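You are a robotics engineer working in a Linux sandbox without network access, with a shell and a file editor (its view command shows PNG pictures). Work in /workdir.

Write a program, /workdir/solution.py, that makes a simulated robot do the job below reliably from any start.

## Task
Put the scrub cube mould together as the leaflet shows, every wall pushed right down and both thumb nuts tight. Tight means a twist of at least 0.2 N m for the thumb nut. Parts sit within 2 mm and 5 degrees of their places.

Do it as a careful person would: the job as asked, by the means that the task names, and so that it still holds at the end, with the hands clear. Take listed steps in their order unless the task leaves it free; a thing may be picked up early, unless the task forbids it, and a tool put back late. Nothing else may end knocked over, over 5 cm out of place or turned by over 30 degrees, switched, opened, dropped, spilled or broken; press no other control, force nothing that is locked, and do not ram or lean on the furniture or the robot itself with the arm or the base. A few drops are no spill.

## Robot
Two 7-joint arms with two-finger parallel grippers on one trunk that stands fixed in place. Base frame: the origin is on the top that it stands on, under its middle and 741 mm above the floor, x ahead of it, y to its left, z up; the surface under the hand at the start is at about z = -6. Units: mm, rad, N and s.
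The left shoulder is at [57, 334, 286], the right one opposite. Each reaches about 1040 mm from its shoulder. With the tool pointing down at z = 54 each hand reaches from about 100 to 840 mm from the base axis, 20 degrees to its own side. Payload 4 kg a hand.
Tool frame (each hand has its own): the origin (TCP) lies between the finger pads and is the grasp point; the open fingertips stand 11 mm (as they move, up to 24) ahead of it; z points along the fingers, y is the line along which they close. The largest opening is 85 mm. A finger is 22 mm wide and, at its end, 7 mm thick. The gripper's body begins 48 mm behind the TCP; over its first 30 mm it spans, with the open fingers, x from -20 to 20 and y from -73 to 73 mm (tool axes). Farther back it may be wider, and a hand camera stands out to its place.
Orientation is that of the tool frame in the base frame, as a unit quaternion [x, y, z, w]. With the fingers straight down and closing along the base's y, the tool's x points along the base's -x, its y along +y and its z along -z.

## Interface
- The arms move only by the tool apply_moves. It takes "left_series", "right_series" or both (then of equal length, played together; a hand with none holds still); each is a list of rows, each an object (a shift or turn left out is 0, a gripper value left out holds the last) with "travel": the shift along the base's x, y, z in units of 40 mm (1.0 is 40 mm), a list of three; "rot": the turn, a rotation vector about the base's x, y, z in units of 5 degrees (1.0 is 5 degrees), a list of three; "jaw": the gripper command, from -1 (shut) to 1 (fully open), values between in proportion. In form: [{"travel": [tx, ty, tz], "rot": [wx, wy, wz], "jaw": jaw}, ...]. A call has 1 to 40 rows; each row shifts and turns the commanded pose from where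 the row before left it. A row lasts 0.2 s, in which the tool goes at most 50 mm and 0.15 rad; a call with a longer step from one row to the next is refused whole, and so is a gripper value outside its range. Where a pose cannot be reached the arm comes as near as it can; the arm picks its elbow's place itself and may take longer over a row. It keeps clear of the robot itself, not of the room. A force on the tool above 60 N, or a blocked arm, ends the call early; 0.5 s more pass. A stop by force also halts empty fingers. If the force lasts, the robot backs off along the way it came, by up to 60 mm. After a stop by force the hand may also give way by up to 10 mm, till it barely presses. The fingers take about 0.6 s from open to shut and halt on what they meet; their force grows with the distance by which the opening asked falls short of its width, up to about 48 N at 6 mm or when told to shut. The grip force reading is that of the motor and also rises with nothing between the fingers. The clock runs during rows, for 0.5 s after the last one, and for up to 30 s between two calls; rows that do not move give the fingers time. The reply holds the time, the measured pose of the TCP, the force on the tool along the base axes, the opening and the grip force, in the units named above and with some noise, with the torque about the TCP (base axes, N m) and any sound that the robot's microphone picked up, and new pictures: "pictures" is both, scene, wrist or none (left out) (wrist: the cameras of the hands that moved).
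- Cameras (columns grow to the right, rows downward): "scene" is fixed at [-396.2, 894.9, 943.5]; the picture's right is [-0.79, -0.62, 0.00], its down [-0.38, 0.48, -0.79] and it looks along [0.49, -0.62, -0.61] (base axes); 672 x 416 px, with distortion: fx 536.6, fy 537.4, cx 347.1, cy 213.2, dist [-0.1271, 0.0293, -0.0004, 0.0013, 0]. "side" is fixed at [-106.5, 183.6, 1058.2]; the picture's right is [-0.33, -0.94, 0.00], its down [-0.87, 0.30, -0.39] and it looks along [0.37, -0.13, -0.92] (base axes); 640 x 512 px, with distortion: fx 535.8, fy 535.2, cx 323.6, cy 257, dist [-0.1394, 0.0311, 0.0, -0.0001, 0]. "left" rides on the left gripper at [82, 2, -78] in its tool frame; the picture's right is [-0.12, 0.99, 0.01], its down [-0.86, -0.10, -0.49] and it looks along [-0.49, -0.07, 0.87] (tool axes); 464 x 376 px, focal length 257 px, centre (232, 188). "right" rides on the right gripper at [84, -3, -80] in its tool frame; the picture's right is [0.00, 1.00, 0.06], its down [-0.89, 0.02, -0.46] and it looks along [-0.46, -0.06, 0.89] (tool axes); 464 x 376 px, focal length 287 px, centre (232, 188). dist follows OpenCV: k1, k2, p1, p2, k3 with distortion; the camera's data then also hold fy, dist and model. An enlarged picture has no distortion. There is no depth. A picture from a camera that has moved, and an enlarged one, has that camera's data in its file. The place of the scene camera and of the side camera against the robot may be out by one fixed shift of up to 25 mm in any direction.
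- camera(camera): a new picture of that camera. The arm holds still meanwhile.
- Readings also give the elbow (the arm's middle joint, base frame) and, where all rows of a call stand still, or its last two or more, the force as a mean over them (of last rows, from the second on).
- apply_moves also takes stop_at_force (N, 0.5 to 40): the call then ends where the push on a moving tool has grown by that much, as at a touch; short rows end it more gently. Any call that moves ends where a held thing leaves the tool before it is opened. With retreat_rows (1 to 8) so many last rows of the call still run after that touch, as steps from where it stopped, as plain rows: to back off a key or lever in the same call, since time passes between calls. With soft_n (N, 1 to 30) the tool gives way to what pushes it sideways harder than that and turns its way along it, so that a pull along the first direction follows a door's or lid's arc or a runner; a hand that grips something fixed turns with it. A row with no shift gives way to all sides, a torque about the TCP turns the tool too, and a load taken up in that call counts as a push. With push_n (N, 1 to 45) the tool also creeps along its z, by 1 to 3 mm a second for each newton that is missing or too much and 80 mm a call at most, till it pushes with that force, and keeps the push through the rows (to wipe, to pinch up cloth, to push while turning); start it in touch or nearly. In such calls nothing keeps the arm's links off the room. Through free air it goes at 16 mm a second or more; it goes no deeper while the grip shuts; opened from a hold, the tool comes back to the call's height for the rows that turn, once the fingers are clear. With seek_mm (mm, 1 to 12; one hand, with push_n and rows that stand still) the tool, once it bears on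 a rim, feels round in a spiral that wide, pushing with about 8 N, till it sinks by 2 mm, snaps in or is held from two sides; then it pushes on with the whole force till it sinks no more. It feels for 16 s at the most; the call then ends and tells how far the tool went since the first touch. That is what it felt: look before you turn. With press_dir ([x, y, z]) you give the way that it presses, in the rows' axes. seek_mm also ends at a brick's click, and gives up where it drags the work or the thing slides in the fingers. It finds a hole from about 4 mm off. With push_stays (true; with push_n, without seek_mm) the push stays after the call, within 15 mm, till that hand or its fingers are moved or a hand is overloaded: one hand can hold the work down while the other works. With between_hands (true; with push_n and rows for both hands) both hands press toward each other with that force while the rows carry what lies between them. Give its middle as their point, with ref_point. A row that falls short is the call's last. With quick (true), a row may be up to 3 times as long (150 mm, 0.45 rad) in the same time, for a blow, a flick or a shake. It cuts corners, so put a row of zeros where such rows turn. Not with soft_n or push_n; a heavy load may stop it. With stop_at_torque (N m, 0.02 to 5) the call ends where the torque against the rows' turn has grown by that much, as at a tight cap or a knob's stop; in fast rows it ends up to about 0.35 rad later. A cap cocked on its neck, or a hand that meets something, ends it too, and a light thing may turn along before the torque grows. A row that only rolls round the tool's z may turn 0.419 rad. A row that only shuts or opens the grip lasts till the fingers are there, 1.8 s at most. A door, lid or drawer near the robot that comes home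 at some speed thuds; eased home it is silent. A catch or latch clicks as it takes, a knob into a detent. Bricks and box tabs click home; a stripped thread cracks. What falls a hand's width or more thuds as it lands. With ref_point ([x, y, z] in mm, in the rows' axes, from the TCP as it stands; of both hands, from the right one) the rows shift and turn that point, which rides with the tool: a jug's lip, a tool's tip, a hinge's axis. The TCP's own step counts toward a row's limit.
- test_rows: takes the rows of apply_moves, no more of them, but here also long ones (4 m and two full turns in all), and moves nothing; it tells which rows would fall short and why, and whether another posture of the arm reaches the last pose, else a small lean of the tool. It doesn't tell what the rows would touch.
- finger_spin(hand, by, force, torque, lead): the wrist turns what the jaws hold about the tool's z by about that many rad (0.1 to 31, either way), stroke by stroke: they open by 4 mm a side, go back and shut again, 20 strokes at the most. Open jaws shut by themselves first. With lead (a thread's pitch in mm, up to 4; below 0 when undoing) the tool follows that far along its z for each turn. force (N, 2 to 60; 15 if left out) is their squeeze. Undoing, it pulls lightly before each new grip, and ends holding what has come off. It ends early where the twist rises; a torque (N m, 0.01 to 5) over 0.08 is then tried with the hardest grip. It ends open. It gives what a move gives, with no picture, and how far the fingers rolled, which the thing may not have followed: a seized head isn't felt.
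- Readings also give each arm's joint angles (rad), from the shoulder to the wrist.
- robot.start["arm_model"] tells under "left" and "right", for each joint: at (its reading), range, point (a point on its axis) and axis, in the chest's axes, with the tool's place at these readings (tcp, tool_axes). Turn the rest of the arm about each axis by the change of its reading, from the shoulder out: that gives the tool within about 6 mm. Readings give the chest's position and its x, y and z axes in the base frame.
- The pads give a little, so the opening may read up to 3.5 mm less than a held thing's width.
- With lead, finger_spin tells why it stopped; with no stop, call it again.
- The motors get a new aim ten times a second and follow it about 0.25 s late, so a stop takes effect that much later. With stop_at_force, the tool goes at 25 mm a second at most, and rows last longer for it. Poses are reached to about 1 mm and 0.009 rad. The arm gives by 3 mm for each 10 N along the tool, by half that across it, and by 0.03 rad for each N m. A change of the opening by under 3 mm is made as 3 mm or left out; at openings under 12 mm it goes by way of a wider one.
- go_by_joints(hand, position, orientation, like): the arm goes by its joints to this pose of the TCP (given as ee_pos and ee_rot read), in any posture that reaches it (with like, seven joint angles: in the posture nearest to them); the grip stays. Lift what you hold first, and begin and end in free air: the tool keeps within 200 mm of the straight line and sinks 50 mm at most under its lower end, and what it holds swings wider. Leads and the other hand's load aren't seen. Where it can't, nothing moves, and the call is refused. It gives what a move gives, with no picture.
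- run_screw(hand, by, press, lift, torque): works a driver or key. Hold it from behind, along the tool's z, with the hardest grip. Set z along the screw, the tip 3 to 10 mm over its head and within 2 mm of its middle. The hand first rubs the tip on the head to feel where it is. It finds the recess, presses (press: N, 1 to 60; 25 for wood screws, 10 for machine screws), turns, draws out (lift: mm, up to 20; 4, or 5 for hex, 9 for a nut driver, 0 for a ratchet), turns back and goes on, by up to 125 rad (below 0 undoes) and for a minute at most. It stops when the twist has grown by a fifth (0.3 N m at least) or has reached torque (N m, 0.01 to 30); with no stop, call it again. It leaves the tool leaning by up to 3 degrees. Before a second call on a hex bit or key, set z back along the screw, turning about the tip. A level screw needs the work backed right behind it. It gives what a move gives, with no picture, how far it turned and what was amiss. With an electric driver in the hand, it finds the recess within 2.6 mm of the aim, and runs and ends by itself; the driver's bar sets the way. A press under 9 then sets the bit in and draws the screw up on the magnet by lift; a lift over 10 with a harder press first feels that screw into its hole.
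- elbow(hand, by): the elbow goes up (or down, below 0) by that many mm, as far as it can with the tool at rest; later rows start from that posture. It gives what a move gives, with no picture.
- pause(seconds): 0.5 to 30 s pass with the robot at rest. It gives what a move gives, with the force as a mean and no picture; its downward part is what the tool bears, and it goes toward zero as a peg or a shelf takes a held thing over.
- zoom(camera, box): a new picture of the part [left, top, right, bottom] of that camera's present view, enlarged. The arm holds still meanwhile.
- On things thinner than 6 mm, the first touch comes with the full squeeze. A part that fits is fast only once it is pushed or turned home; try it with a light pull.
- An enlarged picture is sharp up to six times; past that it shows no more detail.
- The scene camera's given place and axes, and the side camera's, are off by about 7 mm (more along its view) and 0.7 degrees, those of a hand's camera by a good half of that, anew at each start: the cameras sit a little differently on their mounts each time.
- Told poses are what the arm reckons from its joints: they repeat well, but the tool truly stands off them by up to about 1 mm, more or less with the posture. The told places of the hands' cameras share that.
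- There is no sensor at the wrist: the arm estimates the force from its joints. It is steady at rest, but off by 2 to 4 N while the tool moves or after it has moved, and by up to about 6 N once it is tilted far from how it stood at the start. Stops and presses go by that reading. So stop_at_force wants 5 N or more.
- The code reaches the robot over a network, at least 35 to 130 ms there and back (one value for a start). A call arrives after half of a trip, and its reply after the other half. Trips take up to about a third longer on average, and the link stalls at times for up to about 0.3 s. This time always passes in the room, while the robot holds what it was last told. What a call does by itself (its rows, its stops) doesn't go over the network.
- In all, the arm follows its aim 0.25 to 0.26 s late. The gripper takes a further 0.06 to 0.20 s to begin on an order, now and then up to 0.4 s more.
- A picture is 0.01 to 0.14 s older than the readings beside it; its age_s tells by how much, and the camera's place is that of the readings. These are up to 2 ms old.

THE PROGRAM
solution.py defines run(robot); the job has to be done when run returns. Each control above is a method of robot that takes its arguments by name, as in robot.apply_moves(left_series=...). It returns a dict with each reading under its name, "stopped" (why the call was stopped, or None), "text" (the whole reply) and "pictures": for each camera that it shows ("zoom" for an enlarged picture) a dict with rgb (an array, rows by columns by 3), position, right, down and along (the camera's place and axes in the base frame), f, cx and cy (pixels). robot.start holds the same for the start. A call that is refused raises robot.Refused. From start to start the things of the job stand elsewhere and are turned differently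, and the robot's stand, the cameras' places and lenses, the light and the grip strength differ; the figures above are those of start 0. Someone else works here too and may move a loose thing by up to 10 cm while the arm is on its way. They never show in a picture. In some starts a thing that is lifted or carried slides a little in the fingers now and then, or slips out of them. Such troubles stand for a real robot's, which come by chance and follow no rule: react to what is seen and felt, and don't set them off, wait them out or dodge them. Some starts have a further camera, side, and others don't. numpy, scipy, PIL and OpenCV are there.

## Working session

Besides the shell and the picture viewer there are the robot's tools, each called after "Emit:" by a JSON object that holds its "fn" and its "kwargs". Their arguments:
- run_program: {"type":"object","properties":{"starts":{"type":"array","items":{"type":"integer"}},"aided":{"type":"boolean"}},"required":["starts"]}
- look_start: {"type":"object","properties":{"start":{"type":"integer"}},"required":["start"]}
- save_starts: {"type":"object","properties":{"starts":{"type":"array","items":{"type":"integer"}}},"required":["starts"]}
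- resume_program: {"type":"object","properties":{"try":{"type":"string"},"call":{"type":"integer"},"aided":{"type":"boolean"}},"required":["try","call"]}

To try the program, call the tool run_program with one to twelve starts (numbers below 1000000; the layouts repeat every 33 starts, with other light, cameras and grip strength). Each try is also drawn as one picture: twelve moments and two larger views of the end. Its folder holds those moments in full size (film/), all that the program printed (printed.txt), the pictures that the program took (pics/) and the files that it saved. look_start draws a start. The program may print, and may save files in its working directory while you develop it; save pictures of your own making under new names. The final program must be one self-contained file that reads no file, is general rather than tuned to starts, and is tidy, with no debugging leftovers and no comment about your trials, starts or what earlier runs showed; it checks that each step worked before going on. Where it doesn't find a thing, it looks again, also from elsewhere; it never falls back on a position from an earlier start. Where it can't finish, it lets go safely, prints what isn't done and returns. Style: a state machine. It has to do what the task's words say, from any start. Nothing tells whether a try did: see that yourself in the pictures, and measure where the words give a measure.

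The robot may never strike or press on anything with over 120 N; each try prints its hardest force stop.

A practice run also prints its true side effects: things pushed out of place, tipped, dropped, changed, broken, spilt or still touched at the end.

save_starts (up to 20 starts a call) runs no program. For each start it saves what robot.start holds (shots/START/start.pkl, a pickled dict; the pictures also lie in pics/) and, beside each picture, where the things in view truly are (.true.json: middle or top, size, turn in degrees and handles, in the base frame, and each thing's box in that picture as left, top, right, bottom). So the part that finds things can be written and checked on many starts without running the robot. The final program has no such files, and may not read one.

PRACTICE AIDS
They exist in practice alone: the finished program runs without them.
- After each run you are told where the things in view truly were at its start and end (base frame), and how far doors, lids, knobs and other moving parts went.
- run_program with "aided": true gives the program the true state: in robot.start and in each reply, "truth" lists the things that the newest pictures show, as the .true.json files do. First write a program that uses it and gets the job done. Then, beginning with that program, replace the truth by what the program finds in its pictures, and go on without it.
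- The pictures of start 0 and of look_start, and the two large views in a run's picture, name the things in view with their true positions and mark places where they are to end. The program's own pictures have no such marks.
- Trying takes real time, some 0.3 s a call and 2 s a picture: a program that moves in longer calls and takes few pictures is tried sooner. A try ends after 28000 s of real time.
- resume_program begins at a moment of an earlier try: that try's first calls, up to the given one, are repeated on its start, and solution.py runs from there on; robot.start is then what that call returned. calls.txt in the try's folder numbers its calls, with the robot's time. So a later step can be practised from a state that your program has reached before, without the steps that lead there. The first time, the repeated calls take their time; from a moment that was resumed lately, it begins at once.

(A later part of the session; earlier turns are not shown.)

View /tmp/m.png

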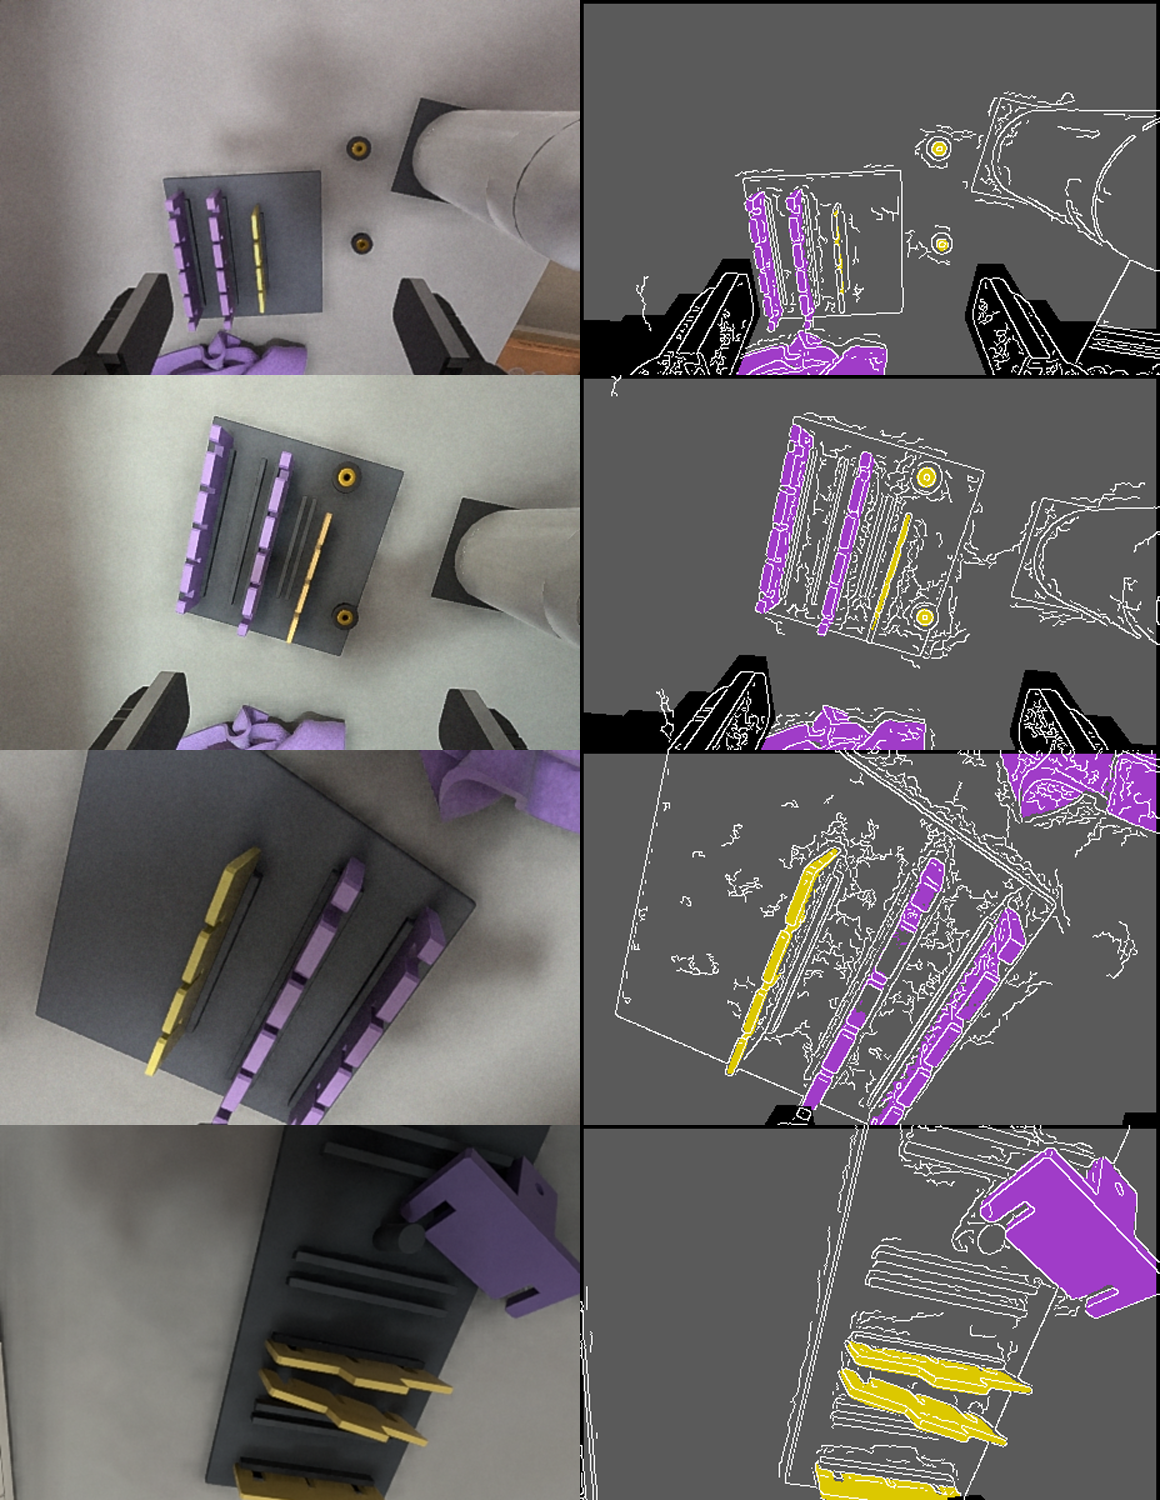

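```bash
cd /workdir && wc -l src/*.py dev/*.py && cat src/a_geom.py src/b_kin.py src/c_shapes.py
```

```text
  111 src/a_geom.py
   84 src/b_kin.py
  215 src/c_shapes.py
  254 src/d_vision.py
  122 src/e_search.py
  181 src/f_arms.py
   32 dev/base0.py
   11 dev/build.py
   21 dev/dbg.py
   38 dev/fake.py
   10 dev/lay.py
   21 dev/leaf.py
   83 dev/meas.py
   35 dev/meas2.py
   18 dev/mont.py
   22 dev/shelf.py
   13 dev/t1.py
   21 dev/t2.py
   27 dev/t3.py
   16 dev/t4.py
   39 dev/t5.py
   14 dev/t6.py
   29 dev/t7.py
   43 dev/util.py
   29 dev/x1.py
   66 dev/x2.py
   20 dev/x3.py
   52 dev/x4.py
   35 dev/x_base.py
 1662 total
from functools import cached_property

import cv2
import numpy as np
from scipy.sparse.csgraph import dijkstra
from scipy.spatial.transform import Rotation

# ---------------------------------------------------------------- geometry

HANDS = ("left", "right")
X, Y, Z = np.eye(3)
CHANCE = np.random.default_rng(0)
rad, deg, norm, inv = np.radians, np.degrees, np.linalg.norm, np.linalg.inv


def unit(v):
    return v / np.maximum(norm(v, axis=-1, keepdims=True), 1e-12)


def turn(vector):
    """Rotation matrices of rotation vectors."""
    return Rotation.from_rotvec(vector).as_matrix()


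def turn_of(matrix):
    """Rotation vectors of rotation matrices."""
    return Rotation.from_matrix(matrix).as_rotvec()


def pose(rotation=None, position=(0, 0, 0)):
    result = np.eye(4)
    if rotation is not None:
        result[:3, :3] = rotation
    result[:3, 3] = position
    return result


def shift(x, y, z):
    return pose(None, (x, y, z))


def spin(axis, degrees):
    return pose(turn(axis * rad(degrees)))


def apply(frame, points):
    return np.asarray(points, float) @ frame[:3, :3].T + frame[:3, 3]


def moved(frame, vector):
    """The frame shifted along the base's axes."""
    return pose(frame[:3, :3], frame[:3, 3] + vector)


def gap(a, b):
    """Distance (mm) and angle (degrees) between two frames."""
    return norm(a[:3, 3] - b[:3, 3]), deg(norm(turn_of(a[:3, :3] @ b[:3, :3].T)))


def heading(vector):
    return deg(np.arctan2(vector[1], vector[0]))


def tool_down(position, yaw=0.0, lean=0.0):
    """A tool pose whose camera faces `yaw`; a positive lean makes it look more steeply down."""
    return pose(turn(Z * rad(yaw)) @ np.diag([-1.0, 1.0, -1.0]) @ turn(Y * rad(lean)), position)


def place(frames, boxes):
    """Boxes, given by two corners, set into frames. Each becomes five rows: axes, middle, half sizes."""
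    frames, boxes = np.asarray(frames), np.asarray(boxes, float)
    axes = np.swapaxes(frames[..., :3, :3], -1, -2)
    result = np.zeros(frames.shape[:-2] + (len(boxes), 5, 3))
    result[..., :3, :] = axes[..., None, :, :]
    result[..., 3, :] = boxes.mean(1) @ axes + frames[..., None, :3, 3]
    result[..., 4, :] = np.abs(boxes[:, 1] - boxes[:, 0]) / 2
    return result


def corners_of(boxes):
    signs = np.array([(x, y, z) for x in (-1, 1) for y in (-1, 1) for z in (-1, 1)])
    return boxes[..., 3:4, :] + (signs * boxes[..., 4:, :]) @ boxes[..., :3, :]


def joined(box_sets):
    return np.concatenate([np.zeros((0, 5, 3))] + list(box_sets))


def clearance(movers, obstacles, enough=30.0):
    """For each moving box, its distance from the nearest obstacle, up to `enough`."""
    flat = movers.reshape(-1, 5, 3)
    result = np.full(len(flat), float(enough))
    extents = [np.einsum("nij,ni->nj", np.abs(b[:, :3]), b[:, 4]) for b in (flat, obstacles)]
    apart = np.abs(flat[:, None, 3] - obstacles[:, 3]) - extents[0][:, None] - extents[1]
    i, j = np.nonzero((apart < enough).all(2))
    a, b = flat[i], obstacles[j]
    crossed = unit(np.cross(a[:, :3, None], b[:, None, :3]).reshape(-1, 9, 3) + 1e-9)
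    axes = np.concatenate([a[:, :3], b[:, :3], crossed], 1)
    spans = np.concatenate([(a[:, 3] - b[:, 3])[:, None], a[:, :3] * a[:, 4, :, None], b[:, :3] * b[:, 4, :, None]], 1)
    lengths = np.abs(axes @ spans.transpose(0, 2, 1))
    np.minimum.at(result, i, (lengths[..., 0] - lengths[..., 1:].sum(2)).max(1))
    return result.reshape(movers.shape[:-2])


def hidden(points, eye, boxes):
    """Which points a box hides from the eye."""
    start = np.einsum("bij,bj->bi", boxes[:, :3], eye - boxes[:, 3])
    ray = ((points - eye) @ boxes[:, :3].reshape(-1, 3).T).reshape(len(points), len(boxes), 3) + 1e-9
    middle, half = -start / ray, (boxes[:, 4] - 0.1) / np.abs(ray)
    enter, leave = (middle - half).max(2), (middle + half).min(2)
    return ((enter < leave) & (enter > 0) & (enter < 1)).any(1)
from a_geom import *  # DEV


# -------------------------------------------------------------- kinematics

class Kinematics:
    """Forward and inverse kinematics of one arm, for many postures at once."""

    def __init__(self, model, chest):
        points = np.array(model["point"] + [model["tcp"]], float) + chest
        axes = unit(np.array(model["axis"], float))
        tool = np.array(model["tool_axes"], float).T
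        for i, angle in enumerate(model["at"]):
            back = turn(-angle * axes[i])
            points[i + 1:] = (points[i + 1:] - points[i]) @ back.T + points[i]
            axes[i + 1:] = axes[i + 1:] @ back.T
            tool = back @ tool
        self.points, self.axes, self.tool = points, np.round(axes), np.round(tool)
        self.low, self.high = np.array(model["range"], float).T
        self.shoulder = np.array([points[0, 0], points[0, 1], points[1, 2]])
        self.upper, self.fore, self.hand = np.diff(points[[1, 3, 5, 7], 2])

    def chain(self, q):
        """Joint points with the TCP last, joint axes and tool axes."""
        q = np.atleast_2d(q)
        rotation = np.tile(np.eye(3), (len(q), 1, 1))
        points, axes = [np.tile(self.points[0], (len(q), 1))], []
        for i in range(7):
            axes.append(rotation @ self.axes[i])
            rotation = rotation @ turn(q[:, i, None] * self.axes[i])
            points.append(points[-1] + rotation @ (self.points[i + 1] - self.points[i]))
        return np.stack(points, 1), np.stack(axes, 1), rotation @ self.tool

    def frames(self, q):
        points, _, rotation = self.chain(q)
        result = np.tile(np.eye(4), (len(points), 1, 1))
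        result[:, :3, :3], result[:, :3, 3] = rotation, points[:, 7]
        return result

    def slack(self, q):
        """How far the posture is from its nearest joint limit (rad)."""
        return np.minimum(q - self.low, self.high - q).min(-1)

    def solve(self, frames, swivel=0.0):
        """Elbow-up postures for tool frames, with the elbow swung aside by `swivel` (rad)."""
        frames = np.reshape(frames, (-1, 4, 4))
        reach = frames[:, :3, 3] - self.hand * frames[:, :3, 2] - self.shoulder
        length = norm(reach, axis=1, keepdims=True)
        along = reach / length
        up = unit(Z - along * along[:, 2:])
        swivel = np.reshape(swivel, (-1, 1))
        out = up * np.cos(swivel) + np.cross(along, up) * np.sin(swivel)
        cosine = np.clip((self.upper ** 2 + length ** 2 - self.fore ** 2) / (2 * self.upper * length), -1, 0.9999)
        upper = along * cosine + out * np.sqrt(1 - cosine ** 2)
        fore = unit(reach - self.upper * upper)
        hinge = unit(np.cross(upper, fore))
        first = self._euler(np.stack([np.cross(hinge, upper), hinge, upper], 2))
        flipped = np.abs(first[:, 2]) > np.pi / 2
        first[flipped] = first[flipped] * [1, -1, 1] - np.sign(first[flipped]) * [np.pi, 0, np.pi]
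        forearm = np.stack([np.cross(hinge, fore), hinge, fore], 1)
        last = self._euler(forearm @ frames[:, :3, :3] @ self.tool.T)
        bend = np.arccos(np.clip((upper * fore).sum(1), -1, 1))
        return self.refine(frames, np.c_[first, bend, last] * self.axes.sum(1))

    def refine(self, frames, q, rounds=4):
        """Postures near `q` for the frames, and whether each one reaches its frame."""
        frames, q = np.reshape(frames, (-1, 4, 4)), np.array(np.atleast_2d(q), float)
        for step in range(rounds + 1):
            points, axes, rotation = self.chain(q)
            error = np.c_[frames[:, :3, 3] - points[:, 7],
                          300 * turn_of(frames[:, :3, :3] @ rotation.transpose(0, 2, 1))]
            if step < rounds:
                columns = np.concatenate([np.cross(axes, points[:, 7:] - points[:, :7]), 300 * axes], 2)
                normal = columns.transpose(0, 2, 1) @ columns + 25 * np.eye(6)
                q += np.clip((columns @ np.linalg.solve(normal, error[..., None]))[..., 0], -0.3, 0.3)
        return q, (norm(error, axis=1) < 1.0) & (self.slack(q) > 0)

    @staticmethod
    def _euler(m):
        """Angles about z, y and z, the middle one positive."""
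        first = np.arctan2(m[:, 1, 2], m[:, 0, 2])
        middle = np.arccos(np.clip(m[:, 2, 2], -1, 1))
        both = np.arctan2(m[:, 1, 0] - m[:, 0, 1], m[:, 0, 0] + m[:, 1, 1])
        return np.c_[first, middle, (both - first + np.pi) % (2 * np.pi) - np.pi]
from b_kin import *  # DEV


# ------------------------------------------------------------------ shapes

WHITE, GREY, BLACK, PURPLE, YELLOW = range(5)


class Shape:
    """A solid of prisms at its nominal size: faces to draw, edge points to fit, boxes to hit."""

    def __init__(self, kind, colour, period=180):
        self.kind, self.colour = kind, colour
        self.period = period                # the turn about z after which it looks the same
        self.faces = []
        self.edges = np.zeros((0, 5, 3))    # point, tangent, two face normals, (round, hollow, colour)
        self.boxes = np.zeros((0, 2, 3))    # lowest and highest corner

    def edge(self, a, b, first, second, colour, round_=False, hollow=False):
        length = norm(b - a)
        count = max(1, int(length / 2.5))
        points = a + (np.arange(count)[:, None] + 0.5) / count * (b - a)
        rest = [(b - a) / length, first, second, [round_, hollow, colour]]
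        self.edges = np.concatenate([self.edges, [[point] + rest for point in points]])

    def prism(self, outline, axis, low, high, round_=False, hole=False, colour=None):
        """An outline in the two other axes, drawn out along `axis` from `low` to `high`."""
        outline, way = np.array(outline, float), np.eye(3)[axis]
        colour = self.colour if colour is None else colour
        under, over = np.insert(outline, axis, low, 1), np.insert(outline, axis, high, 1)
        sense = np.sign(np.cross(under, np.roll(under, -1, 0)).sum(0) @ way) * (-1 if hole else 1)
        normals = sense * unit(np.cross(np.roll(under, -1, 0) - under, way))
        if not hole:
            self.faces += [(under, -way), (over, way)]
        for i, normal in enumerate(normals):
            j = (i + 1) % len(outline)
            self.edge(under[i], under[j], -way, normal, colour)
            self.edge(over[i], over[j], way, normal, colour)
            if not hole:
                blunt = round_ or normal @ normals[i - 1] > 0.5
                hollow = (under[j] - under[i]) @ normals[i - 1] > 0
                self.edge(under[i], over[i], normal, normals[i - 1], colour, blunt, hollow)
                self.faces.append((np.array([under[i], under[j], over[j], over[i]]), normal))

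    def box(self, low, high):
        self.boxes = np.concatenate([self.boxes, [[low, high]]])


def rectangle(x0, x1, y0, y1):
    return [(x0, y0), (x1, y0), (x1, y1), (x0, y1)]


def circle(x, y, radius, count=24):
    angles = np.arange(count) * 2 * np.pi / count
    return np.c_[np.cos(angles), np.sin(angles)] * radius / np.cos(np.pi / count) + (x, y)


WIDE, NARROW = 4.4, 2.4     # half widths of the slots for walls and for dividers
WALL_Y, CELL_X, END_X, STUD_X = 37.0, 33.0, 68.0, 94.0
GROOVE_DEPTH, NOTCH_DEPTH, CHAMFER = 8.0, 20.4, 1.6
BASE_HEIGHT, RIM, SLEEVE_TOP, STUD_TOP = 20.0, 40.0, 32.0, 54.0
BOARD_HEIGHT = 8.0
NUT_RADIUS, NUT_HEIGHT, COLLAR = 13.5, 16.0, 5.0


def make_base():
    shape = Shape("base", WHITE)
    shape.prism(rectangle(-115, 115, -60, 60), 2, -BASE_HEIGHT, 0)
    shape.box((-115, -60, -BASE_HEIGHT), (115, 60, 0))
    for y, width, length in ((-WALL_Y, WIDE, 85.4), (0, NARROW, 63.4), (WALL_Y, WIDE, 85.4)):
        shape.prism(rectangle(-length, length, y - width, y + width), 2, -GROOVE_DEPTH, 0, hole=True)
    for x in (-STUD_X, STUD_X):
        shape.prism(circle(x, 0, 6), 2, 0, SLEEVE_TOP, round_=True)
        shape.box((x - 5, -5, 0), (x + 5, 5, SLEEVE_TOP))
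        shape.box((x - 3, -3, 0), (x + 3, 3, STUD_TOP))
    shape.edges = shape.edges[shape.edges[:, 2, 2] > 0.5]
    return shape


def make_plate(kind, colour, size, notches, from_top, handle=0.0):
    """A notched plate: x along it, y through it, z up from the middle of its lower edge."""
    shape, c = Shape(kind, colour), CHAMFER
    end, face, height = size[0] / 2, size[1] / 2, size[2]
    outline = [(-end, c), (c - end, 0)]
    for x, half in notches:
        outline += [(x - half - c, 0), (x - half, c), (x - half, NOTCH_DEPTH),
                    (x + half, NOTCH_DEPTH), (x + half, c), (x + half + c, 0)]
    outline += [(end - c, 0), (end, c), (end, height - c), (end - c, height)]
    if handle:
        outline += [(handle, height), (handle, height + handle), (-handle, height + handle), (-handle, height)]
        shape.box((-handle, -face, height - c), (handle, face, height + handle))
    outline = np.array(outline + [(c - end, height), (-end, height - c)])
    shape.box((c / 2 - end, -face, NOTCH_DEPTH), (end - c / 2, face, height - c / 2))
    teeth = [c / 2 - end] + [x + side * half for x, half in notches for side in (-1, 1)] + [end - c / 2]
    for a, b in zip(teeth[::2], teeth[1::2]):
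        shape.box((a, -face, c), (b, face, NOTCH_DEPTH + c))
    if from_top:
        outline[:, 1] = height - outline[:, 1]
        shape.boxes[:, :, 2] = height - shape.boxes[:, ::-1, 2]
    shape.prism(outline, 1, -face, face)
    return shape


def make_end_wall():
    shape = make_plate("end wall", PURPLE, (106, 8, RIM), [(-WALL_Y, WIDE), (WALL_Y, WIDE)], False)
    shape.period = 360
    shape.prism(rectangle(-16, 16, 4, 38), 2, SLEEVE_TOP, RIM)
    shape.prism(circle(0, STUD_X - END_X, 3.5, 12), 2, SLEEVE_TOP, RIM, hole=True)
    shape.box((-16, 0, SLEEVE_TOP), (16, 38, RIM))
    x, y, z = shape.edges[:, 0].T
    shape.edges = shape.edges[~((np.abs(x) < 16.1) & np.isclose(y, 4) & (z > SLEEVE_TOP - 0.1))]
    return shape


def make_nut():
    shape = Shape("thumb nut", YELLOW, 15)
    shape.prism(circle(0, 0, NUT_RADIUS, 32), 2, COLLAR, NUT_HEIGHT, round_=True, colour=BLACK)
    shape.prism(circle(0, 0, 7.8), 2, 0, COLLAR, round_=True)
    shape.prism(circle(0, 0, 7.8), 2, 10, NUT_HEIGHT, round_=True)
    shape.prism(circle(0, 0, 3.4, 12), 2, 0, NUT_HEIGHT, hole=True)
    x, y, z = shape.edges[:, 0].T
    shape.edges = shape.edges[(np.hypot(x, y) > 10) | (z <= COLLAR) | (z == NUT_HEIGHT)]
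    for a, b in ((12.4, 5.2), (9.5, 9.5), (5.2, 12.4)):
        shape.box((-a, -b, COLLAR), (a, b, NUT_HEIGHT))
    shape.box((-5, -5, 0), (5, 5, NUT_HEIGHT))
    return shape


def make_board(kind, length, width, slots, pegs=()):
    """A board with pairs of rails across it, between which the parts are meant to stand."""
    shape = Shape(kind, GREY, 360)
    blocks = [((-length / 2, -width / 2, 0), (length / 2, width / 2, BOARD_HEIGHT))]
    for x, half, reach in slots:
        blocks += [((a, -reach, BOARD_HEIGHT), (a + 4, reach, 18)) for a in (x - half - 4.4, x + half + 0.4)]
    for low, high in blocks:
        shape.prism(rectangle(low[0], high[0], low[1], high[1]), 2, low[2], high[2])
        shape.box(low, high)
    for x in pegs:
        shape.prism(circle(x, 0, 6, 16), 2, BOARD_HEIGHT, 40, round_=True)
        shape.box((x - 5.5, -5.5, 0), (x + 5.5, 5.5, 40))
    shape.edges = shape.edges[(shape.edges[:, 2, 2] > 0.5) | (shape.edges[:, 0, 2] == 0)]
    return shape


def make_leaflet():
    """The leaflet's face from the middle of its foot: its rim, its grid and its purple drawings."""
    shape = Shape("leaflet", GREY, 360)
    for half_width, low, high in ((210, 0, 297), (200, 10, 143), (100, 10, 275)):
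        shape.prism(rectangle(-half_width, half_width, low, high), 2, -1, 0)
    for x, y in ((-152, 68), (-52, 66), (50, 85), (151, 68), (-52, 207), (48, 205), (148, 200)):
        shape.prism(circle(x, y, 20), 2, -1, 0, colour=PURPLE)
    shape.box((-210, 0, -100), (210, 297, 0))
    shape.edges = shape.edges[shape.edges[:, 2, 2] > 0.5]
    return shape


CELL_NOTCHES = [(-CELL_X, NARROW), (0, NARROW), (CELL_X, NARROW)]
BASE = make_base()
SIDE = make_plate("side wall", PURPLE, (170, 8, 48), [(-END_X, WIDE)] + CELL_NOTCHES + [(END_X, WIDE)], True)
LONG = make_plate("long divider", YELLOW, (126, 4, 48), CELL_NOTCHES, True)
CROSS = make_plate("cross divider", YELLOW, (106, 4, RIM), [(-WALL_Y, WIDE), (0, NARROW), (WALL_Y, WIDE)], False, 16)
END = make_end_wall()
NUT = make_nut()
BOARDS = (make_board("wall board", 190, 200, [(-15, NARROW, 53), (30, WIDE, 75), (75, WIDE, 75)]),
          make_board("divider board", 260, 140, [(-110, NARROW, 49), (-65, NARROW, 49), (-20, NARROW, 49),
                                                 (25, WIDE, 49), (90, WIDE, 49)], (51, 116)))
LEAFLET = make_leaflet()


class Thing:
    """A shape at its place and size."""

    def __init__(self, shape, frame, size):
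        self.shape, self.frame, self.size = shape, frame, size

    def at(self, points):
        """Base-frame places of nominal points of the shape."""
        return apply(self.frame, np.asarray(points, float) * self.size)

    def boxes(self):
        return place(self.frame, self.shape.boxes * self.size)

    def points(self):
        return self.at(self.shape.edges[:, 0])

    def middle(self):
        corners = self.shape.boxes.reshape(-1, 3)
        return self.at((corners.min(0) + corners.max(0)) / 2)

    def offset_from(self, frame):
        """How far it is from lying at the frame (mm and degrees), whichever way round it looks the same."""
        local = inv(frame) @ self.frame
        period = self.shape.period
        twist = abs((heading(local[:3, 0]) + period / 2) % period - period / 2) if period >= 180 else 0
        distance = norm(self.middle() - Thing(self.shape, frame, self.size).middle())
        return distance, max(twist, deg(np.arccos(np.clip(local[2, 2], -1, 1))))

    def lies_like(self, other):
        distance, angle = self.offset_from(other.frame)
        return distance < 5 and angle < 14


def tip_of(opening):
    """How far the fingertips stand ahead of the TCP: they swing on links."""
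    return np.sqrt(57.5 ** 2 - (opening / 2 - 5.7) ** 2) - 33.2


def finger_boxes(opening):
    """The gripper's moving parts in the tool frame, the two pads first."""
    pad, tip = opening / 2, tip_of(opening)
    steps = [(11, 0, 7.5, 0, 38), (11, 0, 14, 19, 38), (14, 1, 22, 31, 45), (20, 1, 32, 39, 58)]
    boxes = [[(-x, side * (pad + inner), tip - back), (x, side * (pad + outer), tip - front)]
             for x, inner, outer, front, back in steps for side in (-1, 1)]
    knuckle = max(62, pad + 32)
    return np.array(boxes + [[(-20, -knuckle, -95), (20, knuckle, -44)]])
```

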